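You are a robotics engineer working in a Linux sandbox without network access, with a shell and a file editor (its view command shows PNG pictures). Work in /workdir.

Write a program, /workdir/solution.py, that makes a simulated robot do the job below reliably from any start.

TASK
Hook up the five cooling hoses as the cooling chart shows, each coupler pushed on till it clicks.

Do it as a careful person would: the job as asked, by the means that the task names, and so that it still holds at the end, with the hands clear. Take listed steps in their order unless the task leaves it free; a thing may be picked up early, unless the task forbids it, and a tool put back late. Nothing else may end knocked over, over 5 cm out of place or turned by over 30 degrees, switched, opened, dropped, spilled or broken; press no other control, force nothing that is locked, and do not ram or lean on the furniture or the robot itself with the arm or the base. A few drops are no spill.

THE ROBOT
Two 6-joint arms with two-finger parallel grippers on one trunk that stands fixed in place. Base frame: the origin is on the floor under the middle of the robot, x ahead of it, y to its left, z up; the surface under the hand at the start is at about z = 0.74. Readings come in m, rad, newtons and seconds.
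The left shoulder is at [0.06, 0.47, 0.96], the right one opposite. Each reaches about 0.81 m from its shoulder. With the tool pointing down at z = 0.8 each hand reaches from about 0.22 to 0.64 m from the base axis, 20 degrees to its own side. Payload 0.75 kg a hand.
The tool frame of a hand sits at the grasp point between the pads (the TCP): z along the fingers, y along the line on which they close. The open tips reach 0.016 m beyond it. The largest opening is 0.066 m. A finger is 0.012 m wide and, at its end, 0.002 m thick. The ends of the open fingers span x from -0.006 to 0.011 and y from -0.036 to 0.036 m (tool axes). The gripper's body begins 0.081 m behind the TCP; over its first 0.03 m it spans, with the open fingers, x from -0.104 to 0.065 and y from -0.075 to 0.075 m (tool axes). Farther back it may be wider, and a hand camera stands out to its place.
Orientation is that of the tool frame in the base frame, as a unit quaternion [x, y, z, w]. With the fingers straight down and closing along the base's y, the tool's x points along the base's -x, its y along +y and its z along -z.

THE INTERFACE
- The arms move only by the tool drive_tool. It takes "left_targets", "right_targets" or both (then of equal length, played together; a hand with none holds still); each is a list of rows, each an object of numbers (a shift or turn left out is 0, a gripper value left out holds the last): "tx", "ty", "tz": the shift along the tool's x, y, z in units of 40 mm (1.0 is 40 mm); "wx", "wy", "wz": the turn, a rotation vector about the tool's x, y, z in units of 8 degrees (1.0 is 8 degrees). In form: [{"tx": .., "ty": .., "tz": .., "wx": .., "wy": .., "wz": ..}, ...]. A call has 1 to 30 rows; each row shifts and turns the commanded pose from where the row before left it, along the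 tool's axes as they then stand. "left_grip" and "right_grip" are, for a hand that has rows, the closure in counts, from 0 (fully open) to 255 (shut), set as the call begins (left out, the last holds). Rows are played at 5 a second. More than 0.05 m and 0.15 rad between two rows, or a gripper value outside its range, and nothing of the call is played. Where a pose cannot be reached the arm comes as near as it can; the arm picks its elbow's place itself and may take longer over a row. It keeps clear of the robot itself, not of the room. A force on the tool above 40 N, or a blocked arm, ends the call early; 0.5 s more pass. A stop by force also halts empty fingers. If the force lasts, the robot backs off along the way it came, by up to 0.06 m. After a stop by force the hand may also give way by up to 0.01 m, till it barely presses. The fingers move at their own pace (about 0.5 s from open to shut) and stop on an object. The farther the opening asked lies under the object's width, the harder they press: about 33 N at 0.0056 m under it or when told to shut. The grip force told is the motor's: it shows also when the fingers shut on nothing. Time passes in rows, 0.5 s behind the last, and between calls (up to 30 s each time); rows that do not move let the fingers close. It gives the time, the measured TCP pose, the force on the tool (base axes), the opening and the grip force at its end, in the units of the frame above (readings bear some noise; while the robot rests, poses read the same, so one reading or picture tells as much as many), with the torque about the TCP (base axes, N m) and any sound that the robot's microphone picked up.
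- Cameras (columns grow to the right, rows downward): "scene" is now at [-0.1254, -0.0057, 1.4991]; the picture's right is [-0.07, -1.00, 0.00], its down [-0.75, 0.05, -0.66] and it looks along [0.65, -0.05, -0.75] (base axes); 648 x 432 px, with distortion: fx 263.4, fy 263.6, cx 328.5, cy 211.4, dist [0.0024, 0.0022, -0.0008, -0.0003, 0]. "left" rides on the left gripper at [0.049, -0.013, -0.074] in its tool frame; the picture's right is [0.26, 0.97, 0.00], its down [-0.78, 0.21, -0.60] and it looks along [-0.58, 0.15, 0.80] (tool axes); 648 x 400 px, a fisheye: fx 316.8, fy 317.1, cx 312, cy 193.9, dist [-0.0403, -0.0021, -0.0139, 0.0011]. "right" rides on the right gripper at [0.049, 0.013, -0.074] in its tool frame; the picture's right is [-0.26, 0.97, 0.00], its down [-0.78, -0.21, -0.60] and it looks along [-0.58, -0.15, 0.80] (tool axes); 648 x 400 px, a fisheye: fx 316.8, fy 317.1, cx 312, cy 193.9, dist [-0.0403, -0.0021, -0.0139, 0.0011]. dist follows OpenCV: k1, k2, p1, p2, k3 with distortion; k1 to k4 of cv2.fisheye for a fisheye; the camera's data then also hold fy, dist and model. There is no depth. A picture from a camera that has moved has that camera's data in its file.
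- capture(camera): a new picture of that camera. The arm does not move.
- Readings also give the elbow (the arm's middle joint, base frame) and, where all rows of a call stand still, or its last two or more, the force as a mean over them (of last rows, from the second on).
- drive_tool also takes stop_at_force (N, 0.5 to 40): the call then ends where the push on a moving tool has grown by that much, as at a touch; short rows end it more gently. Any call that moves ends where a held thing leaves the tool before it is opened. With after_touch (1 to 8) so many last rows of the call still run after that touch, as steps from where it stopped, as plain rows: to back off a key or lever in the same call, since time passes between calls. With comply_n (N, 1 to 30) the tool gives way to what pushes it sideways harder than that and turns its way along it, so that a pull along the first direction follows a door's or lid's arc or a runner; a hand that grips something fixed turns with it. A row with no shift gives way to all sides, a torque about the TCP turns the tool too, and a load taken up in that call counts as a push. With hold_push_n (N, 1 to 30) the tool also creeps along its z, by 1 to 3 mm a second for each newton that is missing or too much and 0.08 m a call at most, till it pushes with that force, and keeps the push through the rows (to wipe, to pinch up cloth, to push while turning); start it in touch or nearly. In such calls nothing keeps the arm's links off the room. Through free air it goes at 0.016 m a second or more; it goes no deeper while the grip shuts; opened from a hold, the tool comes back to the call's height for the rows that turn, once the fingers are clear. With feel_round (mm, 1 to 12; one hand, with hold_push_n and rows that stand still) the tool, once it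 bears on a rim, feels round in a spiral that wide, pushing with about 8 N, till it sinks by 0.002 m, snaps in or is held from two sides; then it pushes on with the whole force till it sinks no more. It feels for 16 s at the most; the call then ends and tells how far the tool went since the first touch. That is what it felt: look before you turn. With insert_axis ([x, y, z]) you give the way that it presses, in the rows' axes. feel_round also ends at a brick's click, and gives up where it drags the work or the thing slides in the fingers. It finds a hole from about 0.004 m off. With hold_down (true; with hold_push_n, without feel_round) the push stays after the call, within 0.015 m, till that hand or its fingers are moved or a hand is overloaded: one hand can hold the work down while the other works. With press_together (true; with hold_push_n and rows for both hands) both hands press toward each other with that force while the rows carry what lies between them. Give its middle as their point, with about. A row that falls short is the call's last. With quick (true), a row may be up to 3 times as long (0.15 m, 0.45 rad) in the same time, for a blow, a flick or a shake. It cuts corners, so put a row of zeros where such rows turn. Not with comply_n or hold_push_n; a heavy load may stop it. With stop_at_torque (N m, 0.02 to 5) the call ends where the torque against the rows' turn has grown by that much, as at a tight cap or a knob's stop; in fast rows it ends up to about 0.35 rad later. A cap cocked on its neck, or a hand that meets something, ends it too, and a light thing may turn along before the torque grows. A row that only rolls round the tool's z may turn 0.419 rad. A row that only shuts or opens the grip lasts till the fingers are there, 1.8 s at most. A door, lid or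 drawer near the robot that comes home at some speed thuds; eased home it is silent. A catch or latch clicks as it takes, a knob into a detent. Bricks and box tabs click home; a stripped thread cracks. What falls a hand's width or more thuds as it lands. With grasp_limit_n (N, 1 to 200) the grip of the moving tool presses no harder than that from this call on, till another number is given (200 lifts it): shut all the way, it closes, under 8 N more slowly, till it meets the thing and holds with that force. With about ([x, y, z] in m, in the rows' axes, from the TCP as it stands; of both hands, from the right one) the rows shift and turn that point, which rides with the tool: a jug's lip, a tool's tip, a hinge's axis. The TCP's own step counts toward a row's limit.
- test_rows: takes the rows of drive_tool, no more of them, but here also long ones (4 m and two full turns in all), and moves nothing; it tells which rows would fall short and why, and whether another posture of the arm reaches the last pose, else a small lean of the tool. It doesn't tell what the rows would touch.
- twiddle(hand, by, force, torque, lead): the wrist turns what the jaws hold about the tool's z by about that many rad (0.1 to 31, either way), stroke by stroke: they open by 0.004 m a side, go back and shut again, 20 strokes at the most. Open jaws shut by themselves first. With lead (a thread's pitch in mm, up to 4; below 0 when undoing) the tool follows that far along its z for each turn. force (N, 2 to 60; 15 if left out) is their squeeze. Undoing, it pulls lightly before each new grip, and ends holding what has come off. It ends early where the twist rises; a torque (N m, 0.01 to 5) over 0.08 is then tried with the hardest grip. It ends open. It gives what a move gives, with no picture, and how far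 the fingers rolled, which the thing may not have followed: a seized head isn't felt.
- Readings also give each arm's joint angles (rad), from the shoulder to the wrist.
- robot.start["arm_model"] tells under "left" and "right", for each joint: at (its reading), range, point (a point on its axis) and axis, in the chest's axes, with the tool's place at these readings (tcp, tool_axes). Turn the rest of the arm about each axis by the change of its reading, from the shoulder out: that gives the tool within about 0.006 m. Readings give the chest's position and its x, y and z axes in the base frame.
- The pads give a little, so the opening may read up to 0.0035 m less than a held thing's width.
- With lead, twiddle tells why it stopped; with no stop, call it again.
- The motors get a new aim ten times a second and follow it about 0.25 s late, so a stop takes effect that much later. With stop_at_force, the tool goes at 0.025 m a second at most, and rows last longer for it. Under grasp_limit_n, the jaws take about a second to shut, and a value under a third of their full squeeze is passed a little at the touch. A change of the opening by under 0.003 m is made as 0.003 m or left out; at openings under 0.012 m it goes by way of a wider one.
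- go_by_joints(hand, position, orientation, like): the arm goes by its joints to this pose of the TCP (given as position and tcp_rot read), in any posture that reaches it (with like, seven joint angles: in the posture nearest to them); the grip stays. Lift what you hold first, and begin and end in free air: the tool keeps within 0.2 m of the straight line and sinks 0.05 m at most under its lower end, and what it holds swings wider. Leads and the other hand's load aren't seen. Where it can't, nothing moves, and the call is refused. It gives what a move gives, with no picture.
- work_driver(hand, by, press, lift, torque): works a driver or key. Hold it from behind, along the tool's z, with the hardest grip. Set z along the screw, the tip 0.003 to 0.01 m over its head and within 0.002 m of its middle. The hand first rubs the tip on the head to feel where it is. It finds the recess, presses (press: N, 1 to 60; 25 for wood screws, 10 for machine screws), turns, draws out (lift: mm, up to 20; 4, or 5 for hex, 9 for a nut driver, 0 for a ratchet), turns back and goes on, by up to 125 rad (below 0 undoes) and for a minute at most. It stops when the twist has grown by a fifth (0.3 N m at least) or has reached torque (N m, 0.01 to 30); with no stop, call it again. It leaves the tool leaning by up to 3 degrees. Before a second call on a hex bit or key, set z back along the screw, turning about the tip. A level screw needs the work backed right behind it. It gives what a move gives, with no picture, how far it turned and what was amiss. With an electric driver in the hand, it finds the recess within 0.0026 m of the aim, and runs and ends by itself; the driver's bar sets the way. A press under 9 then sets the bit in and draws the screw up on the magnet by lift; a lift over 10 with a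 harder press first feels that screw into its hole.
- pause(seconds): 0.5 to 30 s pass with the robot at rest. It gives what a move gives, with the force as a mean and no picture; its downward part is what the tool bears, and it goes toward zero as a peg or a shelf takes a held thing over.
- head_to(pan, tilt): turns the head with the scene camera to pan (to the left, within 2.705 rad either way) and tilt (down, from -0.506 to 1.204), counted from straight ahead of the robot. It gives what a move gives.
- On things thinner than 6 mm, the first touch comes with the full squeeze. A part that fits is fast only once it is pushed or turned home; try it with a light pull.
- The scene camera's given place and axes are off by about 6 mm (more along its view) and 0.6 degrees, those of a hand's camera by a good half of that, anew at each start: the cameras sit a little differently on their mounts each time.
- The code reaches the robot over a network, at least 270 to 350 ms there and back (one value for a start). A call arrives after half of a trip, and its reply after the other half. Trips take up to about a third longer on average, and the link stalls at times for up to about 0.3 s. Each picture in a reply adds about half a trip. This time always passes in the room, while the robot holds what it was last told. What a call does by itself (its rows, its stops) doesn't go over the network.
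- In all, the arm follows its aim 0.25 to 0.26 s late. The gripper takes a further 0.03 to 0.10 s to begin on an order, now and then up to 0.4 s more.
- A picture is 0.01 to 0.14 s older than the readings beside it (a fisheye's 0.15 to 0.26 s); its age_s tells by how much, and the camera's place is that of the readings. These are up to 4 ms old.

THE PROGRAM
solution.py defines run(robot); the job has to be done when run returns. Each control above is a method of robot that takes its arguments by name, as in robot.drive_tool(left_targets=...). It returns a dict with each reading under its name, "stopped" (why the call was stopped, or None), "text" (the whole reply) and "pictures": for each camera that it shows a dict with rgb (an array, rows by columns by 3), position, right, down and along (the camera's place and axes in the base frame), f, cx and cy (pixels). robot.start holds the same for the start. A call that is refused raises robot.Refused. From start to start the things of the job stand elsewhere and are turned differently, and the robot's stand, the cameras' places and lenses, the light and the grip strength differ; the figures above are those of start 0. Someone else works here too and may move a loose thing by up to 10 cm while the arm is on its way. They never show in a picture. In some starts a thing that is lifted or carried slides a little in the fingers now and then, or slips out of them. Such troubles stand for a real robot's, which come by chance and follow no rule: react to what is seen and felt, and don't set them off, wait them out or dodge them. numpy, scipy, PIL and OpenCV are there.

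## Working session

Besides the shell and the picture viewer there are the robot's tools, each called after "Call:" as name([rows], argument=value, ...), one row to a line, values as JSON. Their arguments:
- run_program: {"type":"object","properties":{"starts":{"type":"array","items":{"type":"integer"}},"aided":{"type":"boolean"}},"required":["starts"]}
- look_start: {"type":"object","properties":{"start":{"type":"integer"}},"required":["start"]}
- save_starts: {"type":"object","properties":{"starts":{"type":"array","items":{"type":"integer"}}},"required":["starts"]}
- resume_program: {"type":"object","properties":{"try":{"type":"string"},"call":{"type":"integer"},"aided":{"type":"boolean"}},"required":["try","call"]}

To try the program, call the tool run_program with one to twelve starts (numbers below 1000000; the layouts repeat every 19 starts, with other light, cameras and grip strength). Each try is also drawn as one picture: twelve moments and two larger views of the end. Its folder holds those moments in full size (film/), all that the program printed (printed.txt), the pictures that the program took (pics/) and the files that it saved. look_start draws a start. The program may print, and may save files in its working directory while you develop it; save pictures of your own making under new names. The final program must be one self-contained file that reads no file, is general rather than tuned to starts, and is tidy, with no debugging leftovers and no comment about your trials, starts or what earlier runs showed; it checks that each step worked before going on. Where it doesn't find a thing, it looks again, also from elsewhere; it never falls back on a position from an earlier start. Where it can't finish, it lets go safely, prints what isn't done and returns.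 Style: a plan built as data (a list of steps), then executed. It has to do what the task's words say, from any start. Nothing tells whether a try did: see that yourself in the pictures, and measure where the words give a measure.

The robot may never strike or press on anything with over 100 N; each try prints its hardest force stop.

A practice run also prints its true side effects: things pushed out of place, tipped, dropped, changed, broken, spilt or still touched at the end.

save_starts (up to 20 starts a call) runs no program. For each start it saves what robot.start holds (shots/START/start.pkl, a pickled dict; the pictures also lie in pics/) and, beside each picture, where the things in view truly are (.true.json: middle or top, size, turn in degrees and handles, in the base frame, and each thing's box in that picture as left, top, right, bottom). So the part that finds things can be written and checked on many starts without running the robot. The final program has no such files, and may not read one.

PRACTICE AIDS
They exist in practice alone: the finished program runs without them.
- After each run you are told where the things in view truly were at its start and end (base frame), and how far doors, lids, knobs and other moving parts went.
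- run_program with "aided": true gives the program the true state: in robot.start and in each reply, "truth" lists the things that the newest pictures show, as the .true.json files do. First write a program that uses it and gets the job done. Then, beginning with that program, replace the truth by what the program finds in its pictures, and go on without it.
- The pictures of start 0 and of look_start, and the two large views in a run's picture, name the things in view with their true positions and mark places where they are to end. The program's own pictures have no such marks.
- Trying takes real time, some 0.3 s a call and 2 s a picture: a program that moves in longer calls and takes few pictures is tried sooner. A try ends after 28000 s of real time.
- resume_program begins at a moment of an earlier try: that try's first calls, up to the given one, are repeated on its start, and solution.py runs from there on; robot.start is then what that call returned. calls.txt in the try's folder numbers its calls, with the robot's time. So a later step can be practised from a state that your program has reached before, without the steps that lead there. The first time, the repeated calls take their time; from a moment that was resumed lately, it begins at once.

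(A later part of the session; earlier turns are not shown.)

```bash
cd /workdir; cat src/e_plan.py src/f_scene.py
```

```text
# ------------------------------------------------- couplers seen from above

LYING = TABLE + 0.0095      # height of a lying coupler's axis
CELL = 0.002


@dataclass
class Coupler:
    colour: int
    place: np.ndarray
    yaw: float
    score: float = 1.0
    rise: float = 0.0
    roll: float = 0.0

    @property
    def axes(self):
        return frame(self.yaw, self.rise, self.roll)

    def point(self, along):
        return self.place + self.axes[:, 0] * along


class TableMap:
    """A view redrawn as a map of the table."""

    def __init__(self, view, low, high, level=LYING):
        self.low, self.level = np.array(low[:2], float), level
        self.grid = np.stack(np.meshgrid(np.arange(low[0], high[0], CELL), np.arange(low[1], high[1], CELL),
                                         [level], indexing="ij"), -1)[:, :, 0]
        pixels = view.camera.pixel(self.grid)
        self.clear = sample(view.clear, pixels) > 0.5
        rgb = sample(view.rgb, pixels)
        top = rgb.max(2)
        hidden = cv2.morphologyEx(np.uint8(top < 0.45), cv2.MORPH_OPEN, np.ones((17, 17)))
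        self.clear &= cv2.dilate(hidden, np.ones((3, 3))) == 0
        bare = self.clear & (top - rgb.min(2) < 0.25 * top) & (top > 0.4)
        rgb = rgb / (np.median(rgb[bare], axis=0) if bare.any() else 1)
        light = np.where(self.clear, rgb[..., 1], 1)
        ground = cv2.medianBlur(np.uint8(np.clip(light * 160, 80, 255)), 31) / 160
        r, g, b = np.moveaxis((rgb / ground[..., None]).astype(np.float32), 2, 0)
        total = r + g + b + 0.3
        dark = ramp(np.minimum(r, g), 0.85, 0.45)
        brass = ramp((np.minimum(r, g) - b) / total, 0.02, 0.15)
        blue = ramp((b - r) / total, 0.04, 0.15)
        red = ramp((r - g - 0.8 * np.maximum(g - b, 0)) / total, 0.03, 0.13)
        black = ramp(np.maximum(r, b), 0.72, 0.35) * (1 - np.maximum(brass, np.maximum(blue, red)))
        self.maps = np.stack([brass, blue * dark, red * dark, black], -1) * self.clear[..., None]

    def at(self, layer, points):
        cells = (points[..., :2] - self.low) / CELL
        return map_coordinates(layer, [cells[..., 0], cells[..., 1]], order=1, mode="nearest")

    def fade(self, colour, path):
        """Makes a hose that is accounted for weigh little from now on."""
        cells = np.round((path - self.low) / CELL).astype(np.int32)[:, ::-1].copy()
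        along = cv2.polylines(np.zeros(self.clear.shape, np.uint8), [cells], False, 1, 6) > 0
        self.maps[along, colour] *= 0.35
        self.clear &= ~along

    def couplers(self, colours, sightings=()):
        """Couplers of these colours, as far as they are in view: brass, then a bare ferrule, then a hose.

        Sightings are couplers that were seen from near by; they stand if there is brass at their place.
        """
        brass = self.maps[..., BRASS]
        spots = self.grid[blur(brass, 2.0) > 0.25]
        if not len(spots):
            return []
        yaws = np.radians(np.arange(-180, 180, 7.5))
        ways = np.array([frame(yaw)[:2, :2].T for yaw in yaws])

        def mean(layer, xs, ys):
            offsets = np.array(list(itertools.product(xs, ys))) / 1000 @ ways
            return self.at(layer, spots[:, None, None, :2] + offsets).mean(-1)

        def covered(place, yaw):
            d = (spots - place) @ frame(yaw)
            return np.flatnonzero(np.hypot(np.maximum(np.abs(d[:, 0] - 0.004) - 0.011, 0), d[:, 1]) < 0.016)

        body = (0.6 * mean(brass, (-7, -2, 3), (-6, 0, 6)) + 0.4 * mean(brass, (15, 19), (-5, 0, 5))
                - 0.3 * mean(brass, (-4, 6, 16), (-15, 15)) - 0.3 * mean(brass, (28,), (-5, 0, 5))
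                - 0.5 * mean(brass, (-17, -21), (-2, 2)))
        scores = np.zeros((len(COLOURS) + 1,) + body.shape)
        for k in COLOURS:
            layer = self.maps[..., k]
            hose = np.clip(mean(layer, (-27, -32, -37, -43), (-2, 2))
                           - 0.5 * mean(layer, (-27, -35, -43), (-10, 10)), 0, 0.8)
            scores[k] = np.sqrt(np.maximum(body, 0) * (hose + 0.05)) - 0.15 * mean(layer, (-15,), (-2, 2))
        found = []
        for c in reversed(sightings):
            same = covered(c.place, c.yaw)
            if len(same) and scores[:, same].any(axis=(0, 2)).mean() > 0.5:
                found.append([Coupler(k, c.place, c.yaw, 2.0 * (k == c.colour)) for k in colours])
                scores[:, same] = 0
        while scores.max() > 0.33:
            _, i, j = np.unravel_index(scores.argmax(), scores.shape)
            same = covered(spots[i], yaws[j])
            best = [np.unravel_index(scores[k, same].argmax(), (len(same), len(yaws))) for k in colours]
            found.append([Coupler(k, spots[same[i]].copy(), yaws[j], scores[k, same[i], j])
                          for k, (i, j) in zip(colours, best)])
            scores[:, same] = 0
        gains = np.array([[max(c.score - 0.33, 0) for c in row] for row in found]).reshape(len(found), len(colours))
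        return [found[i][j] for i, j in zip(*linear_sum_assignment(-gains)) if gains[i, j] > 0]

    def trace(self, colour, start, way, ends):
        """Follows a hose from start. Gives the cost and path to each (point, way) of ends, then to an open end."""
        step, bends = 0.008, np.radians([-24, -14, -7, 0, 7, 14, 24])
        own = self.maps[..., colour]
        covered = np.maximum(cv2.dilate(np.delete(self.maps, colour, 2).max(2), np.ones((3, 3))), ~self.clear)
        price = (1 - np.maximum(blur(own, 0.8) * 1.15, 0.62 * covered).clip(0, 1)).astype(np.float32) ** 1.3
        price = cv2.copyMakeBorder(price[1:-1, 1:-1], 1, 1, 1, 1, cv2.BORDER_CONSTANT, value=0.4)
        paths = np.array([[start[:2] + np.array([dx, dy])] for dx in (-0.003, 0, 0.003) for dy in (-0.003, 0, 0.003)])
        ways, costs = np.full(len(paths), way), np.zeros(len(paths))
        best = [(np.inf, None)] * (len(ends) + 1)
        for n in range(1, int(1.2 * HOSE_LENGTH / step)):
            parent = np.repeat(np.arange(len(paths)), len(bends))
            bend = np.tile(bends, len(paths))
            ways = ways[parent] + bend
            stride = step * np.c_[np.cos(ways), np.sin(ways)]
            tips = paths[parent, -1] + stride
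            costs = costs[parent] + 0.5 * (self.at(price, tips) + self.at(price, tips - stride / 2)) + 1.2 * bend ** 2
            order = np.argsort(costs)
            cells = np.round(np.c_[tips[order] / 0.004, wrap(ways[order]) / 0.25]).astype(np.int64)
            keep = order[np.sort(np.unique(cells @ [1 << 24, 1 << 12, 1], return_index=True)[1])[:2500]]
            paths = np.concatenate([paths[parent[keep]], tips[keep, None]], 1)
            ways, costs = ways[keep], costs[keep]
            if n * step > 0.75 * HOSE_LENGTH:
                misfit = costs + 0.5 * ((n * step - HOSE_LENGTH) / 0.02) ** 2
                totals = [misfit + np.square(paths[:, -1] - point[:2]).sum(1) / 0.008 ** 2
                          + (wrap(ways - out - np.pi) / 0.5) ** 2 for point, out in ends] + [misfit]
                best = [min(old, (total.min(), paths[total.argmin()]), key=lambda pair: pair[0])
                        for old, total in zip(best, totals)]
        return best


# -------------------------------------------------------------- the whole scene

def find_rig(view):
    """The rig in a scene view, from its blue and its red block; None if they aren't there."""
    table = TableMap(view, (0.35, -0.6), (0.8, 0.6), TABLE + PORT_HEIGHT)
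    blue, red = (cv2.blur(table.maps[..., k], (45, 25)) for k in (BLUE, RED))
    half = round(0.25 / CELL)
    blue, red = (cv2.dilate(m, np.ones((15, 1))) * 0.7 + m * 0.3 for m in (blue, red))
    both = blue[:, 2 * half:] * red[:, :-2 * half]
    if both.max() < 0.1:
        return None
    i, j = np.argwhere(both > 0.9 * both.max()).mean(0)
    place = np.r_[table.low + np.array([i, j + half]) * CELL - [0.02, 0], TABLE]
    rig, eye = Rig(place, 0.0), view.camera

    def camera_of(x):
        return Rig(place + [*x[:2], 0], x[2]).seen_by(eye.at(eye.place + Z * x[3], eye.axes))

    best = max((fit(view, camera_of, lambda e: rig.outline(e, 0.003), [d, 0, yaw, 0], np.zeros(4),
                    known(0.03, 0.03, 0.1, 0.01), (8, 6, 4, 3, 2, 2))
                for d in (-0.015, 0, 0.015) for yaw in (-0.06, 0, 0.06)), key=Fit.share)
    return Rig(place + [*best.x[:2], 0], best.x[2]) if best.share() > 0.25 else None


def align_scene(view, rig):
    """The scene camera as it has to sit in its given frame to show the rig as the view does."""
    eye = view.camera

    def corrected(x):
        return eye.at(eye.place + x[:3], turn(x[3:]) @ eye.axes)

    best = fit(view, lambda x: rig.seen_by(corrected(x)), lambda e: rig.outline(e, 0.003), np.zeros(6),
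               np.zeros(6), known(0.01, 0.01, 0.01, 0.008, 0.008, 0.008), (6, 4, 3, 2, 2))
    return corrected(best.x).within(eye.place, eye.axes)


def pairings(items, singles=False):
    """All ways to split items into pairs; a single is paired with None."""
    if not items:
        yield []
        return
    for other in [None] * singles + items[1:]:
        for rest in pairings([i for i in items[1:] if i != other], singles):
            yield [(items[0], other)] + rest


def read_chart(view, rig):
    """The chart's hoses as (colour, left port, right port); None if it can't be read.

    The chart leans behind the mould. It shows the ports in their true order and spacing between a blue
    and a red box, and each hose as a U below them.
    """
    ys, zs = np.meshgrid(np.arange(0.45, -0.45, -CELL), np.arange(0.36, -0.02, -CELL))
    pixels = view.camera.pixel(rig.point(np.stack([0.25 + 0.4 * zs, ys, zs], -1)))
    rgb = sample(view.rgb, pixels)
    centres = []
    for colour in (BLUE, RED):
        ink = cv2.morphologyEx(sample(view.channels[..., colour], pixels), cv2.MORPH_CLOSE, np.ones((15, 15)))
        ink = cv2.blur(cv2.morphologyEx(ink, cv2.MORPH_OPEN, np.ones((13, 13))), (5, 5)) * (zs > 0.08)
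        if ink.max() < 0.2:
            return None
        _, _, stats, middles = cv2.connectedComponentsWithStats(np.uint8(ink > 0.5 * ink.max()))
        centres.append(middles[1 + stats[1:, cv2.CC_STAT_AREA].argmax()])
    across = (centres[1] - centres[0]) / 10
    light = blur(rgb.min(2), 0.8)
    ink = 1 - light / np.maximum(cv2.morphologyEx(light, cv2.MORPH_CLOSE, np.ones((9, 9))), 0.01)
    t = np.linspace(0.1, np.pi - 0.1, 40)
    u, v = np.sign(np.cos(t)) * np.abs(np.cos(t)) ** 0.85, np.sin(t) ** 0.85
    readings = []
    for shear, grow in itertools.product((-0.1, -0.05, 0, 0.05, 0.1), (-0.015, 0, 0.015)):
        down, arcs = np.array([shear, 1]) * np.linalg.norm(across), {}
        for a, b in itertools.combinations(PORTS, 2):
            depth = 1.3 + np.arange(0.6, 4.2, 0.06)[:, None] * v
            side = -10 * (PORTS[a] + PORTS[b] + (PORTS[a] - PORTS[b]) * u) * (1 + grow * depth)
            curves = np.mean(centres, 0) + side[..., None] * across + depth[..., None] * down
            inked = np.sort(sample(ink, curves), axis=1)[:, :20].mean(1)
            arcs[a, b] = inked.max(), curves[inked.argmax()]
        readings += [([arcs[pair] for pair in pairs], pairs) for pairs in pairings(list(PORTS))]
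    arcs, pairs = max(readings, key=lambda reading: sum(inked for inked, _ in reading[0]))
    if min(inked for inked, _ in arcs) < 0.1:
        return None
    paper = np.percentile(sample(rgb, arcs[0][1][None] + 0.4 * down)[0], 80, axis=0)
    hoses = []
    for (_, curve), (a, b) in zip(arcs, pairs):
        r, g, bl = np.median(1 - sample(rgb, curve[None])[0] / paper, axis=0)
        hoses.append((BLUE if bl < 0.77 * r else RED if r < 0.65 * bl else BLACK, a, b))
    return hoses


@dataclass(eq=False)
class Hose:
    colour: int
    ends: list          # each a loose Coupler, the name of the port that it is on, or None if it isn't seen
    path: np.ndarray    # from the first end to the second
    doubt: float = 0.0  # near 0 if no other way of pairing the ends comes into question

    @property
    def ports(self):
        return [end for end in self.ends if isinstance(end, str)]

    @property
    def loose(self):
        return [end for end in self.ends if isinstance(end, Coupler)]

    def path_from(self, end):
        return self.path if end is self.ends[0] else self.path[::-1]

    def opens(self, end):
        """1 if the hose's bend lies to the left of this end as it points ahead, else -1."""
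        return -1 if wrap(np.diff(heading(np.diff(self.path_from(end), axis=0)))).sum() > 0 else 1

    def end(self, side):
        """The loose end from which the hose bends to this side, if there is one, else another."""
        return max(self.loose, key=lambda coupler: side * self.opens(coupler))

    def points(self):
        """Points that cover the hose and its loose couplers."""
        return np.vstack([self.path] + [c.place + box([-0.014, -0.004, 0.006, 0.016], [-0.005, 0.005], [0])
                                        @ frame(c.yaw).T for c in self.loose])

    def without(self, end):
        """What is left of the hose without one loose end and the stretch next to it."""
        return Hose(self.colour, [c for c in self.loose if c is not end], self.path_from(end)[10:])


def in_space(path, camera, plugged):
    """A path on the map as points in space. A hose droops from each end that is plugged in."""
    run = np.linspace(0, HOSE_LENGTH, len(path))
    from_port = np.minimum(run if plugged[0] else np.inf, run[::-1] if plugged[1] else np.full(len(run), np.inf))
    heights = 0.005 + (PORT_HEIGHT - 0.005) * np.cos(np.pi / 2 * np.minimum(from_port / 0.22, 1)) ** 2
    return camera.on_level(camera.pixel(np.c_[path, np.full(len(path), LYING)]), TABLE + heights[:, None])


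def find_hoses(table, camera, rig, chart, sightings):
    """The chart's hoses on a map, each with its ends."""
    def tail(end):
        if isinstance(end, Coupler):
            return end.point(TAIL), end.yaw + np.pi
        a, b = camera.on_level(camera.pixel([rig.port(end, SEATED + TAIL - d) for d in (0, 0.01)]), LYING)
        return a, heading(b - a)

    def hose(colour, ends, path, doubt):
        return Hose(colour, ends, in_space(path, camera, [isinstance(end, str) for end in ends]), doubt)

    hoses, halves = [], []
    for colour, a, b in chart:
        if a in rig.taken and b in rig.taken:
            cost, path = table.trace(colour, *tail(a), [tail(b)])[0]
            hoses.append(hose(colour, [a, b], path, ramp(cost, 15, 25)))
            table.fade(colour, path)
        else:
            halves += [port for port in (a, b) if port in rig.taken]
    loose = table.couplers([colour for colour, *ports in chart for port in ports if port not in rig.taken], sightings)
    for colour in COLOURS:
        ends = [port for port in halves if rig.taken[port] == colour] + [c for c in loose if c.colour == colour]
        tails = [tail(end) for end in ends]
        traces = [table.trace(colour, *start, tails) for start in tails]

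        def link(i, j):
            if j is None:
                return traces[i][-1][0] + 6, traces[i][-1][1]
            there, back = traces[i][j], traces[j][i]
            return there if there[0] <= back[0] else (back[0], back[1][::-1])

        options = sorted((sum(link(*pair)[0] for pair in pairs), n, pairs)
                         for n, pairs in enumerate(pairings(list(range(len(ends))), True)))
        least, _, pairs = options[0]
        for i, j in pairs:
            rivals = [cost for cost, _, other in options
                      if any(b is not None and (a, b) != (i, j) and {a, b} & {i, j} for a, b in other)]
            doubt = np.exp((least - min(rivals, default=np.inf)) / 2)
            hoses.append(hose(colour, [ends[i], None if j is None else ends[j]], link(i, j)[1], doubt))
    return hoses


def lies_under(table, hose, other):
    """How surely, from 0 to 1, a hose lies under another one."""
    apart = np.linalg.norm(hose.path[:, None, :2] - other.points()[:, :2], axis=-1).min(1)
    if apart.min() > 0.008:
        return 0.0
    if hose.colour == other.colour:
        return 0.3

    def hidden(a, b):
        points = np.linspace(a.path[:-1], a.path[1:], 4, endpoint=False).reshape(-1, 3)
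        near = np.linalg.norm(points[:, None, :2] - b.points()[:, :2], axis=-1).min(1) < 0.007
        own, theirs = (table.at(table.maps[..., h.colour], points[near]) for h in (a, b))
        return np.maximum(theirs - own, 0).sum() + 0.2

    under, over = hidden(hose, other), hidden(other, hose)
    return under / (under + over)
```

```bash
cd /workdir; cat src/g_hand.py
```

```text
# --------------------------------------------------------------------- hands

OPEN, AJAR, NARROW, SLIT, SHUT = 0, 120, 148, 170, 255      # openings of about 66, 35, 28, 22 and 0 mm
PADS = np.array([0.0045, 0, 0.011])     # where the pads take hold, in the tool frame
GRIP_AT = -0.0195                       # on the ferrule, so that the fingers can push on the hexagon's back
LASTING = 9.0                           # N; the hardest push that is kept up from one call to the next
WAIST_TORQUE = 8.8                      # N m; the arm counts as blocked a little over this
# How far the readings' error (m, rad) changes from one posture to another, and on a short way.
FAR_DRIFT, NEAR_DRIFT = np.array([0.003, 0.0025, 0.002, 0.014, 0.016, 0.014]), np.repeat([0.0015, 0.007], 3)


class Trouble(Exception):
    """A step did not work."""


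class Grasp:
    """A coupler in the fingers. Its pose is given in the tool's frame with the tool's pitch taken out."""

    def __init__(self, coupler, pitch):
        self.pitch = pitch
        place = leaning(pitch) @ PADS - frame(0, coupler.rise)[:, 0] * GRIP_AT
        self.coupler = Coupler(coupler.colour, place, 0.0, rise=coupler.rise)

    def tool(self, place, axes):
        """The tool pose that gives the coupler this place and these axes."""
        level = axes @ frame(self.coupler.yaw, self.coupler.rise).T
        return place - level @ self.coupler.place, level @ leaning(self.pitch)

    def load(self, place, axes):
        """The coupler's place and axes at a tool pose."""
        level = axes @ leaning(self.pitch).T
        return place + level @ self.coupler.place, level @ self.coupler.axes


class Hand:
    """An arm with its gripper and camera.

    Poses are (place, axes) as the tool truly stands among the things; shift and twist lead from the
    readings to these. The soft joints are commanded past their goals by their sag and friction.
    """

    def __init__(self, robot, side):
        self.robot, self.side, self.arm = robot, side, Arm(robot.start, side)
        self.shift, self.twist = np.zeros(3), np.eye(3)
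        self.covariance = np.diag(np.repeat([0.013, 0.05], 3) ** 2)     # of shift and twist
        self.way = np.zeros(6)          # the way that each joint went last
        self.trim = np.zeros(3)         # added to goals, against what the model of the joints leaves out
        self.closure, self.sounds, self.parked, self.grasp = 0, "", False, None
        self.read(robot.start)
        self.aim, self.goal = self.reading, self.q
        self.mount = Camera(robot.start["pictures"][side]).within(*self.reading)

    def read(self, reply):
        self.q = np.array(reply[self.side + "_joint angles"])[JOINTS] * self.arm.mirror
        self.reading, self.gap = self.arm.pose(self.q), reply[self.side + "_finger_gap"]
        self.sounds += str(reply.get("heard") or "")

    @property
    def pose(self):
        return self.reading[0] + self.shift, self.twist @ self.reading[1]

    @property
    def load(self):
        return self.grasp.load(*self.pose)

    def as_read(self, pose):
        return pose[0] - self.shift, self.twist.T @ pose[1]

    def angles(self, pose):
        return self.arm.angles(*self.as_read((pose[0] + self.trim, pose[1])))

    def strain(self, poses):
        return self.arm.strain([self.as_read(pose) for pose in poses])

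    def drive(self, commands):
        """Plays commanded joint angles as rows. Tells whether they ran to their end."""
        poses = [self.aim]
        for q in commands:
            poses += between(poses[-1], self.arm.pose(q), 0.045, 0.14)
        rows = [dict(zip(("tx", "ty", "tz", "wx", "wy", "wz"),
                         map(float, [*a[1].T @ (b[0] - a[0]) / 0.04, *turn_of(a[1].T @ b[1]) / np.radians(8)])))
                for a, b in zip(poses, poses[1:])]
        self.aim, self.parked = poses[-1], False
        for first in range(0, len(rows), 30):
            reply = self.robot.drive_tool(**{f"{self.side}_targets": rows[first:first + 30],
                                             f"{self.side}_grip": self.closure})
            self.read(reply)
            if reply["stopped"]:
                self.aim, self.goal = self.slack(), self.q
                return False
        return True

    def slack(self):
        """The commanded pose at which the arm would stay where it is."""
        return self.arm.pose(self.q - self.arm.play(self.q)[0])

    def command(self, q):
        """The command that takes the joints on to these angles."""
        moved = np.abs(q - self.goal) > 0.001
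        self.way, self.goal = np.where(moved, np.sign(q - self.goal), self.way), np.where(moved, q, self.goal)
        sag, friction = self.arm.play(q)
        return q - sag + self.way * friction

    def route(self, poses, step):
        """Joint angles that lead through the poses: the tool goes straight while its joints turn evenly."""
        goals, here, q = [], self.arm.pose(self.goal)[0], self.goal
        for pose in poses:
            there, goal = pose[0] + self.trim - self.shift, self.angles(pose)
            count = int(max(np.linalg.norm(there - here) / step, np.abs(goal - q).max() / (5 * step))) + 1
            goals += [self.arm.angles(here + (there - here) * t, self.arm.pose(q + (goal - q) * t)[1])
                      for t in np.arange(1, count + 1) / count]
            here, q = there, goal
        return goals

    def move(self, *poses, step=0.025, learn=0.0):
        """Goes through the poses; the trim takes up the share learn of the miss at the last one."""
        ran = self.drive([self.command(q) for q in self.route(poses, step)])
        miss = poses[-1][0] - self.pose[0]
        if self.grasp and not (ran and self.holds()):
            raise Trouble("the coupler slipped or caught on something")
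        if not ran or np.linalg.norm(miss) > 0.035:
            raise Trouble(f"the {self.side} hand was held up")
        self.trim = np.clip(self.trim + learn * miss, -0.015, 0.015)

    def sink(self, pose):
        """Goes slowly down to a pose. Tells whether it got there without landing on something."""
        self.move(pose, step=0.005)
        return self.pose[0][2] < pose[0][2] + 0.003

    def press(self, pose, force):
        """Holds the tool at a pose and bears on the held coupler with a force. Tells whether no overload ended that.

        What the waist can't give of it comes from a push along the arm, whose side part the nipple takes.
        A hard push is eased before the call ends, since an overload between two calls would go unreported.
        """
        q, (place, _) = self.angles(pose), self.load
        jacobian = self.arm.jacobian(q)
        lever = self.twist.T @ (place + 0.015 * self.load[1][:, 0] - self.pose[0])

        def torques(f):
            return jacobian.T @ np.r_[self.twist.T @ f, np.cross(lever, self.twist.T @ f)]

        def bearing(f):
            waist = torques(f)[0]
            beyond = waist - np.clip(waist, -WAIST_TORQUE, WAIST_TORQUE)
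            return q - sag + self.way * friction + torques(f - Y * beyond / torques(Y)[0]) / STIFFNESS

        sag, friction = self.arm.play(q)
        self.way, self.goal = np.sign(np.linalg.solve(jacobian, np.r_[force, 0, 0, 0])), q
        commands = list(np.linspace(self.arm.angles(*self.aim), bearing(force), 4)[1:])
        if np.linalg.norm(force) > LASTING + 0.5:
            commands += [bearing(force)] * 4 + list(np.linspace(bearing(force), bearing(LASTING * unit(force)), 4))
        return self.drive(commands)

    def grip(self, closure):
        self.closure = closure
        self.drive([self.arm.angles(*self.aim)] * 2)

    def holds(self):
        """Whether the shut fingers stand on a ferrule and on nothing else."""
        return 0.0095 < self.gap < 0.012

    def jump(self, place, axes):
        """Goes through free air to a pose as read."""
        q = self.arm.angles(place, axes)
        try:
            self.read(self.robot.go_by_joints(hand=self.side, position=place.tolist(),
                                              orientation=Rotation.from_matrix(axes).as_quat().tolist(),
                                              like=np.insert(q * self.arm.mirror, 2, 0.0).tolist()))
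            self.aim = place, axes
        except self.robot.Refused:
            self.drive(np.linspace(self.q, q, 15)[1:])
        self.goal, self.trim, self.parked = self.q, np.zeros(3), False

    def park(self):
        """Rises and goes where it is out of the way of the other hand and of the scene camera."""
        if self.parked:
            return
        place, axes = self.reading
        if place[2] < TABLE + 0.14:
            raised = self.arm.angles(np.r_[place[:2], TABLE + 0.18], axes)
            self.drive(np.linspace(self.q, np.r_[raised[:3], self.q[3:]], 6)[1:])
        self.jump(np.array([0.3, 0.5 * SIDES[self.side], TABLE + 0.31]), leaning(0))
        self.parked = True

    def look(self):
        view = View(self.robot.capture(camera=self.side)["pictures"][self.side])
        view.hide(self.mount, finger_parts(self.gap) + palm_parts(self.gap))
        view.camera = view.camera.at(self.mount.place, self.mount.axes).carried(*self.pose)
        return view

    def find_mount(self):
        """Finds where the camera truly sits, looking at the fingers against the table."""
        for side, height in ((0.42, 0.16), (0.47, 0.12), (0.3, 0.2)):
            self.jump(np.array([0.45, side * SIDES[self.side], TABLE + height]), leaning(0.17))
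            self.grip(AJAR)
            view = View(self.robot.capture(camera=self.side)["pictures"][self.side])
            mount, share = mount_of(view, self.mount, self.gap)
            if share > 0.6:
                self.mount = mount
                return
        raise Trouble(f"the {self.side} camera doesn't show its fingers")

    def sight(self, view, rig, drift):
        """Corrects the pose by a view of the rig. Tells whether the rig was recognised."""
        self.covariance = self.covariance + np.diag(drift ** 2)
        found = fit_hand(view, rig, self.pose[0], self.covariance)
        if found.share() < 0.45:
            return False
        self.shift, self.twist = self.shift + found.x[:3], turn(found.x[3:]) @ self.twist
        self.covariance = np.linalg.inv(found.information)
        return True

    def see_held(self, view):
        """Finds how the coupler sits in the fingers and hides it in the view. Tells whether it was found."""
        eye, held = view.camera, self.grasp.coupler
        view.camera = eye.within(*self.pose).carried(np.zeros(3), leaning(self.grasp.pitch))
        found = fit_coupler(view, held, (0.003, 0.0006, 0.003, 0.02, 0.12), starts=((0, 0), (0, -0.15), (0, 0.15)))
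        if found.score > 0.45:
            self.grasp.coupler = found
        if hose_colour(view, self.grasp.coupler) != held.colour:
            raise Trouble("the hose in the hand has another colour")
        view.camera = eye
        place, axes = self.load
        view.hide(eye, [(place + corners @ axes.T, None) for corners, _ in coupler_parts(None)])
        return found.score > 0.45
```

```bash
cd /workdir; cat src/h_moves.py
```

```text
# ------------------------------------------------------------- choosing moves

PITCHES = np.radians([20, 25, 15, 30, 10, 40, 0])    # at the first, the fingers bear flat on the hexagon
ROLLS = np.radians([0, 10, 20, 30])
TOUCH = NIPPLE_TIP - MOUTH      # where a coupler's middle is when its mouth reaches the nipple
CARRY = TABLE + 0.08            # a coupler at this height passes over those that are plugged in
DETOUR = 4.0                    # the cost of taking hold once more
SPARES = (-0.51, -0.45, -0.39, -0.29, -0.19, -0.12, -0.06, 0, 0.06, 0.12, 0.19, 0.29, 0.39, 0.45, 0.51)
TABLE_SIDE, STAND_FRONT, STAND_TOP = 0.64, 0.18, 0.84
GRIPPER = np.vstack([box([0, 0.01], [-0.015, 0, 0.015], [0.016]), box([-0.014, 0.016], [-0.028, 0, 0.028], [-0.02]),
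                     box([-0.028, 0.029], [-0.04, 0, 0.04], [-0.05]),
                     box([0.03, 0.072], [-0.04, 0.04], [-0.09, -0.056]),
                     box([-0.104, -0.02, 0.065], [-0.075, 0, 0.075], [-0.081])])


def grasp_poses(coupler, pitch):
    """The tool poses for a far look, a near look and the grasp."""
    level = frame(coupler.yaw)
    axes = level @ leaning(pitch)
    place = coupler.point(GRIP_AT) - axes @ PADS
    return [(place + level @ offset, axes) for offset in ([-0.03, 0, 0.06], [-0.01, 0, 0.028], [0, 0, 0])]


def by_front(coupler):
    """A stand-in for a coupler; its grasp poses take the real one by its front."""
    return Coupler(coupler.colour, np.r_[coupler.point(0.01 - GRIP_AT)[:2], LYING], coupler.yaw)


def failed_at(failures, coupler):
    """The hands and pitches that have failed to take a coupler from this one's place."""
    return [(hand, pitch) for hand, place, pitch in failures
            if not isinstance(place, str) and np.linalg.norm(place[:2] - coupler.place[:2]) < 0.015]


def port_places(rig, port):
    """A coupler's places for a far look, for a near look and on the nipple."""
    far = np.r_[rig.port(port, TOUCH - 0.045)[:2], CARRY]
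    return far, rig.port(port, TOUCH - 0.02) - 0.007 * Z, rig.port(port, SEATED)


def port_roll(hand, grasp, rig, port):
    """The least strain of plugging in at a port, and the roll about the nipple that gives it."""
    return min((hand.strain([grasp.tool(place, rig.axes @ frame(0, 0, roll)) for place in port_places(rig, port)])
                + 3 * roll ** 2, roll) for roll in -SIDES[hand.side] * ROLLS)


def hanging(hand, grasp, spot):
    """The least strain, and the held coupler's place and axes, to hang the hose's other end just over a spot."""
    yaw, options = 0.8 * heading(spot - hand.arm.shoulder), []
    for rise in np.radians([55, 68, 40]) - grasp.pitch + grasp.coupler.rise:
        place = np.r_[spot[:2], TABLE + 0.39 + 0.052 * rise] + frame(yaw)[:, 0] * (0.098 - 0.045 * rise)
        poses = [grasp.tool(place + up * Z, frame(yaw, rise)) for up in (0.07, -0.05)]
        unease = abs(hand.arm.stretch(*poses[0]) - 0.85)
        options.append((unease, hand.strain(poses) + 0.1 * len(options), place, frame(yaw, rise)))
    return min(options, key=lambda option: (option[1], option[0]))[1:]


def bow(colour, a, b, reach):
    """A hose that leaves two couplers straight and bends round between them."""
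    t = np.linspace(0, 1, 50)[:, None]
    path = ((1 - t) ** 3 * a.point(TAIL) + 3 * t * (1 - t) ** 2 * a.point(-reach)
            + 3 * t * t * (1 - t) * b.point(-reach) + t ** 3 * b.point(TAIL))
    path[:, 2] = TABLE + 0.005 + (path[:, 2] - TABLE - 0.005) * np.abs(2 * t[:, 0] - 1)
    return Hose(colour, [a, b], path)


def hanging_end(put, side, width=0.105):
    """How the far end of a hose comes to lie when it is let down so far to one side of the end that is put down."""
    return Coupler(put.colour, put.place + frame(put.yaw) @ [-0.04, side * width, 0], put.yaw + side * 3 * width)


def span(entry):
    return PORTS[entry[1]] - PORTS[entry[2]]


def cramping(entry, other):
    """From 0 to 1, how little room the hose of another entry leaves between this entry's ports."""
    inside = [PORTS[port] for port in other[1:] if PORTS[entry[2]] < PORTS[port] < PORTS[entry[1]]]
    return ramp(np.diff(sorted(inside + [PORTS[port] for port in entry[1:]])).max(), 0.2, 0.1) if inside else 0.0


def touching(hose, other):
    return ramp(np.linalg.norm(hose.points()[:, None, :2] - other.points()[:, :2], axis=-1).min(), 0.04, 0.01)


def crowding(coupler, points, slack=0.0):
    """How much things are in the fingers' way at a coupler; slack is how far off it may yet come to lie."""
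    x, y, _ = ((points - coupler.point(GRIP_AT)) @ frame(coupler.yaw)).T
    height, front = points[:, 2] - TABLE, 0.045 if slack else 0.014
    room = np.max([np.abs(y) - 0.016 - 0.35 * height, x - front, -x - 0.014 - 0.8 * height], axis=0).min(initial=1)
    return 6 * ramp(room - 0.0045, 0.008 + slack, -0.008) ** 2


def least_costs(options, ends, carry, hinder, conflict):
    """For each way that the hoses can lie, the least cost of moving them all to ends, one at a time.

    Hose i can lie at the places options[i]. Taking it by its end e from place p to place d costs carry[e, p, d],
    and for each other hose at a place q, hinder[e, p, q] and conflict[d, q] more.
    """
    grid = np.ix_(*options)
    costs, before = np.where(sum(~ends[at] for at in grid), np.inf, 0).astype(np.float32), None
    while not np.array_equal(costs, before):
        before = costs
        for i, at in enumerate(grid):
            others = grid[:i] + grid[i + 1:]
            then = costs + sum(conflict[at, other] for other in others)
            for e in (0, 1):
                ways = (carry[e, at, d] + then.take([k], i) for k, d in enumerate(options[i]))
                onward = functools.reduce(np.minimum, ways)
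                costs = np.minimum(costs, onward + sum(hinder[e, at, other] for other in others))
    return costs


@dataclass
class Move:
    """What one hand does with one coupler, as a list of (step, arguments)."""
    cost: float = np.inf
    hand: Hand = None
    steps: tuple = ()


def cheapest(moves):
    return min([Move(), *moves], key=lambda move: move.cost)


class Planner:
    """Chooses the next move for the hoses as they lie.

    A hose is lifted by one end till it hangs free, and let down in front of its ports with that end going onto
    the first one; then its other end is plugged in. Loose hoses that it would cover are first laid aside, and
    one that is out of the right hand's reach is laid where that hand gets at it.
    """

    def __init__(self, job, view):
        self.rig, self.chart, self.hands = job.rig, job.chart, job.hands
        self.failures, self.shifts, self.hemmed = job.failures, job.shifts, job.hemmed
        self.rig.hide_in(view)
        self.table = TableMap(view, (0.14, self.rig.place[1] - TABLE_SIDE), self.rig.place[:2] + [0.1, TABLE_SIDE])
        under_rig = self.rig.local(self.table.grid)
        self.table.maps[(under_rig[..., 0] > -0.008) & (np.abs(under_rig[..., 1]) < 0.31)] = 0
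        self.hoses = find_hoses(self.table, view.camera, self.rig, self.chart, job.sightings)
        self.ways = list(itertools.product(self.hands, PITCHES))
        self.plugs = {(*way, port): self.plugging(*way, port) for way in self.ways for port in PORTS}

    def lying(self, back, across, yaw=0.0):
        return Coupler(BRASS, self.rig.point([-back, across, LYING - TABLE]), self.rig.yaw + yaw)

    def resting(self, port, side, back, width):
        """How the free end of a hose that is on a port lies at ease, so far back and so far to one side."""
        return self.lying(back, PORTS[port] + side * width, side * (0.35 + 6 * (back - 0.11) + 2.5 * (width - 0.1)))

    def obstacles(self, hoses):
        seated = [self.rig.port(port, along) for port in self.rig.taken for along in (-0.05, -0.04, -0.03, -0.02)]
        return np.vstack([np.zeros((0, 3))] + [hose.points() for hose in hoses] + seated)

    def reach(self, hand, coupler, pitch):
        """The cost of having the fingers at a lying coupler; infinite if the gripper would meet rig or stand."""
        poses = grasp_poses(coupler, pitch)
        points = np.vstack([place + GRIPPER @ axes.T for place, axes in poses])
        x, y, z = self.rig.local(points).T
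        on_rig = (np.abs(y) < 0.315) & (((x > -0.026) & (z > 0.03) & (z < 0.06)) | ((x > -0.006) & (z < 0.1)))
        on_stand = (points[:, 0] < STAND_FRONT + 0.015) & (points[:, 2] < STAND_TOP + 0.015)
        return np.inf if (on_rig | on_stand).any() else hand.strain(poses) + 2 * (pitch - PITCHES[0]) ** 2

    def picking(self, hand, hose, coupler, pitch):
        """The cost of taking a coupler as it lies, leaving other hoses out of account."""
        failed = failed_at(self.failures, coupler)
        mistrust = len(failed) ** 2 + 2 * failed.count((hand, pitch))
        return self.reach(hand, coupler, pitch) + crowding(coupler, hose.without(coupler).points()) + mistrust

    def plugging(self, hand, pitch, port):
        lever, off_flat = abs(self.rig.port(port)[1] - hand.arm.shoulder[1]), abs(np.degrees(pitch - PITCHES[0]))
        if lever > 0.53 or off_flat > 11:
            return np.inf
        failed = sum(who is hand and isinstance(what, str) and what == port for who, what, _ in self.failures)
        strain = port_roll(hand, Grasp(self.lying(0, 0), pitch), self.rig, port)[0]
        return strain + 9 * ramp(lever, 0.45, 0.52) ** 2 + 0.025 * off_flat ** 2 + 1.5 * failed

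    def onward(self, spot, port):
        """The cost of taking a coupler from a spot where it is yet to be laid to a port."""
        return min((self.plugs[hand, pitch, port] + self.reach(hand, spot, pitch) for hand in self.hands
                    for pitch in PITCHES[:3] if self.plugs[hand, pitch, port] < np.inf), default=np.inf)

    def finish(self, hose, port):
        """Takes the free end of a hose that is plugged in to its port, or to where another grasp can."""
        coupler, first = hose.loose[0], hose.ports[0]
        others = self.obstacles(other for other in self.hoses if other is not hose)
        picks = [(self.picking(hand, hose, coupler, pitch), hand, pitch) for hand, pitch in self.ways]
        moves = [Move(cost + self.plugs[hand, pitch, port], hand, (("pick", coupler, pitch), ("plug", port)))
                 for cost, hand, pitch in picks if hose.doubt < 0.2]
        detour = DETOUR * (1 + self.shifts.count(len(self.rig.taken)))
        if cheapest(moves).cost < detour:
            return cheapest(moves)
        for back, width in itertools.product((0.09, 0.12, 0.15), np.arange(0.09, 0.25, 0.025)):
            spot = self.resting(first, np.sign(PORTS[port] - PORTS[first]), back, width)
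            if np.linalg.norm(spot.place - coupler.place) > 0.02:
                then = detour + crowding(spot, others, 0.008) + self.onward(spot, port) + 2 * abs(width - 0.12)
                moves += [Move(cost + then + self.reach(hand, spot, pitch), hand,
                               (("pick", coupler, pitch), ("put_down", spot)))
                          for cost, hand, pitch in picks if cost + then < np.inf]
        return cheapest(moves)

    def taking(self, hose, side, fixed):
        """For each hand and pitch, the cost and steps of lifting a hose by the end from which it bends to this side."""
        coupler = hose.end(side)
        cost = crowding(coupler, fixed, self.slack(hose)) + 2 * DETOUR * (hose.opens(coupler) != side)
        return [(cost + self.picking(hand, hose, coupler, pitch), (("pick", coupler, pitch), ("lift", hose)))
                for hand, pitch in self.ways]

    def laying(self, hose, side, fixed):
        """Likewise, of making a lifted hose lie as this one does."""
        x, y, _ = self.rig.local(hose.end(side).place)
        put = self.lying(-x - 0.02, y + side * 0.007)
        free = hanging_end(put, side)
        cost = crowding(put, fixed, 0.008) + 4 * max(abs(y) - 0.45, 0)
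        return [(cost + self.reach(hand, put, pitch) + hanging(hand, Grasp(put, pitch), free.place)[0],
                 (("let_down", free, np.r_[put.place[:2], CARRY]), ("put_down", put))) for hand, pitch in self.ways]

    def starting(self, entry, side, fixed):
        """Likewise, of letting a lifted hose down before an entry's ports and plugging the held end in."""
        first, second = entry[1:][::-side]
        spots, options = [], []
        for back, width in itertools.product((0.07, 0.095), np.arange(0.08, min(span(entry) + 0.035, 0.21), 0.02)):
            likely, worse = (self.resting(first, side, back + 0.05 + d, 0.065 + 0.43 * width - d) for d in (0, 0.015))
            onward = np.mean([min(self.onward(spot, second), 3 * DETOUR) for spot in (likely, worse)])
            spots.append((crowding(likely, fixed, 0.02) + onward + 2 * abs(width - 0.12),
                          hanging_end(self.lying(back, PORTS[first]), side, width)))
        for hand, pitch in self.ways:
            plug = self.plugs[hand, pitch, first]
            cost, spot = min([(plug + cost + hanging(hand, Grasp(spot, pitch), spot.place)[0], spot)
                              for cost, spot in spots if plug < np.inf], key=lambda way: way[0], default=(np.inf, None))
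            options.append((cost, (("let_down", spot, port_places(self.rig, first)[0]), ("plug", first))))
        return options

    def slack(self, hose):
        return 0.0 if hose in self.hoses else 0.015

    def spare(self, across):
        """A hose as it would lie if laid aside there."""
        back = np.clip(self.rig.place[0] - 0.41, 0.09, 0.145)
        return bow(BRASS, *[self.lying(back, across + side * 0.052, side * 0.2) for side in (1, -1)], 0.25)

    def connected(self, entry):
        """The hose of a chart entry as it will hang."""
        ends = [Coupler(entry[0], self.rig.port(port, SEATED), self.rig.yaw) for port in entry[1:]]
        return bow(entry[0], *ends, 0.28 - 0.25 * span(entry))

    def buried(self, hose, other):
        """From 0 to 1, how surely a loose hose lies under another one if both are there."""
        if other in self.hoses:
            return lies_under(self.table, hose, other) if hose in self.hoses else 0.0
        return touching(hose, other) * (1.0 if hose in self.hoses else 0.5)

    def covering(self, entry, hose):
        """From 0 to 1, how far a hose reaches into the U that a chart entry's hose will form."""
        x, y, _ = self.rig.local(hose.points()).T
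        half = span(entry) / 2
        bend = SEATED + TAIL - (HOSE_LENGTH - np.pi * half) / 2
        clear = np.hypot(np.maximum(bend - x, 0), y - PORTS[entry[2]] - half).min() - half
        return ramp(clear - 2 * self.slack(hose), 0.02, -0.015)

    def begin(self):
        """The first move of the cheapest way to hook up the hoses that are on no port yet."""
        entries, loose = [entry for entry in self.chart if not set(entry[1:]) & set(self.rig.taken)], []
        for hose in sorted(self.hoses, key=lambda hose: -len(hose.loose)):
            wanted = sum(entry[0] == hose.colour for entry in entries)
            if not hose.ports and sum(other.colour == hose.colour for other in loose) < wanted:
                loose.append(hose)
        if not loose:
            return Move()
        fixed = self.obstacles(hose for hose in self.hoses if hose not in loose)
        spares = [self.spare(across) for across in SPARES]
        places = loose + spares + [self.connected(entry) for entry in entries]
        first_spare, first_end = len(loose), len(loose + spares)
        never = [(np.inf, ())] * len(self.ways)
        leave = [[self.taking(hose, side, fixed) for hose in loose + spares] + [never] * len(entries)
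                 for side in (-1, 1)]
        arrive = [[never] * len(loose) + [self.laying(hose, side, fixed) for hose in spares]
                  + [self.starting(entry, side, fixed) for entry in entries] for side in (-1, 1)]
        leaving, arriving = (np.array([[[cost for cost, _ in ways] for ways in row] for row in table], np.float32)
                             for table in (leave, arrive))
        carry = leaving[:, :, None] + arriving[:, None]
        carry[:, :, first_spare:first_end] += DETOUR + max(len(self.shifts) - 5, 0)

        hinder = np.array([[[crowding(hose.end(side), other.points(), self.slack(hose)) for other in places]
                            for hose in places] for side in (-1, 1)], np.float32)
        conflict = hinder.mean(0)
        for (p, hose), (q, other) in itertools.permutations(enumerate(loose + spares), 2):
            hinder[:, p, q] += 5 * self.buried(hose, other)
            conflict[p, q] += 1.5 * touching(hose, other)
        for p, entry in enumerate(entries, first_end):
            conflict[p] = ([3 * DETOUR * self.covering(entry, hose) for hose in loose + spares]
                           + [4.5 * cramping(entry, other) for other in entries])
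        np.fill_diagonal(conflict, np.inf)

        options = [[i] + [p for p in range(first_spare, len(places)) if places[p].colour in (BRASS, hose.colour)]
                   for i, hose in enumerate(loose)]
        costs = least_costs(options, np.arange(len(places)) >= first_end, carry.min(-1), hinder, conflict)
        moves = []
        for i, e in itertools.product(range(len(loose)), (0, 1)):
            others = np.delete(np.arange(len(loose)), i)
            for k, p in enumerate(options[i]):
                w, then = carry[e, i, p].argmin(), costs[tuple(k * (j == i) for j in range(len(loose)))]
                moves.append(Move(carry[e, i, p, w] + hinder[e, i, others].sum() + conflict[p, others].sum() + then,
                                  self.ways[w][0], leave[e][i][w][1] + arrive[e][p][w][1]))
        return cheapest(moves)

    def freeing(self, coupler):
        """Shifts a coupler whose ferrule is hemmed in to where the fingers get at it."""
        def parts(hose):
            ends = [c for c in hose.loose if np.linalg.norm(c.place[:2] - coupler.place[:2]) < 0.018]
            return hose.without(ends[0]) if ends else hose

        others, moves = self.obstacles(map(parts, self.hoses)), []
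        for way in np.radians([0, 35, -35, 70, -70, 110, -110]):
            spot = replace(coupler, place=coupler.place + 0.035 * frame(coupler.yaw + way)[:, 0])
            moves += [Move(crowding(spot, others, 0.008) + 0.3 * abs(way)
                           + sum(self.reach(hand, c, pitch) for c in (coupler, by_front(coupler), by_front(spot))),
                           hand, (("shift", coupler, pitch, spot.place - coupler.place),)) for hand, pitch in self.ways]
        return cheapest(moves)

    def next_move(self):
        """The best move toward the chart: a hemmed-in coupler comes first, then a hose that is on one port."""
        if self.hemmed and (move := self.freeing(self.hemmed)).hand:
            return move
        waiting = {port: other for _, a, b in self.chart for port, other in ((a, b), (b, a))
                   if port in self.rig.taken and other not in self.rig.taken}
        if not waiting:
            return self.begin()
        return cheapest(self.finish(hose, waiting[hose.ports[0]]) for hose in self.hoses if hose.ports and hose.loose)
```

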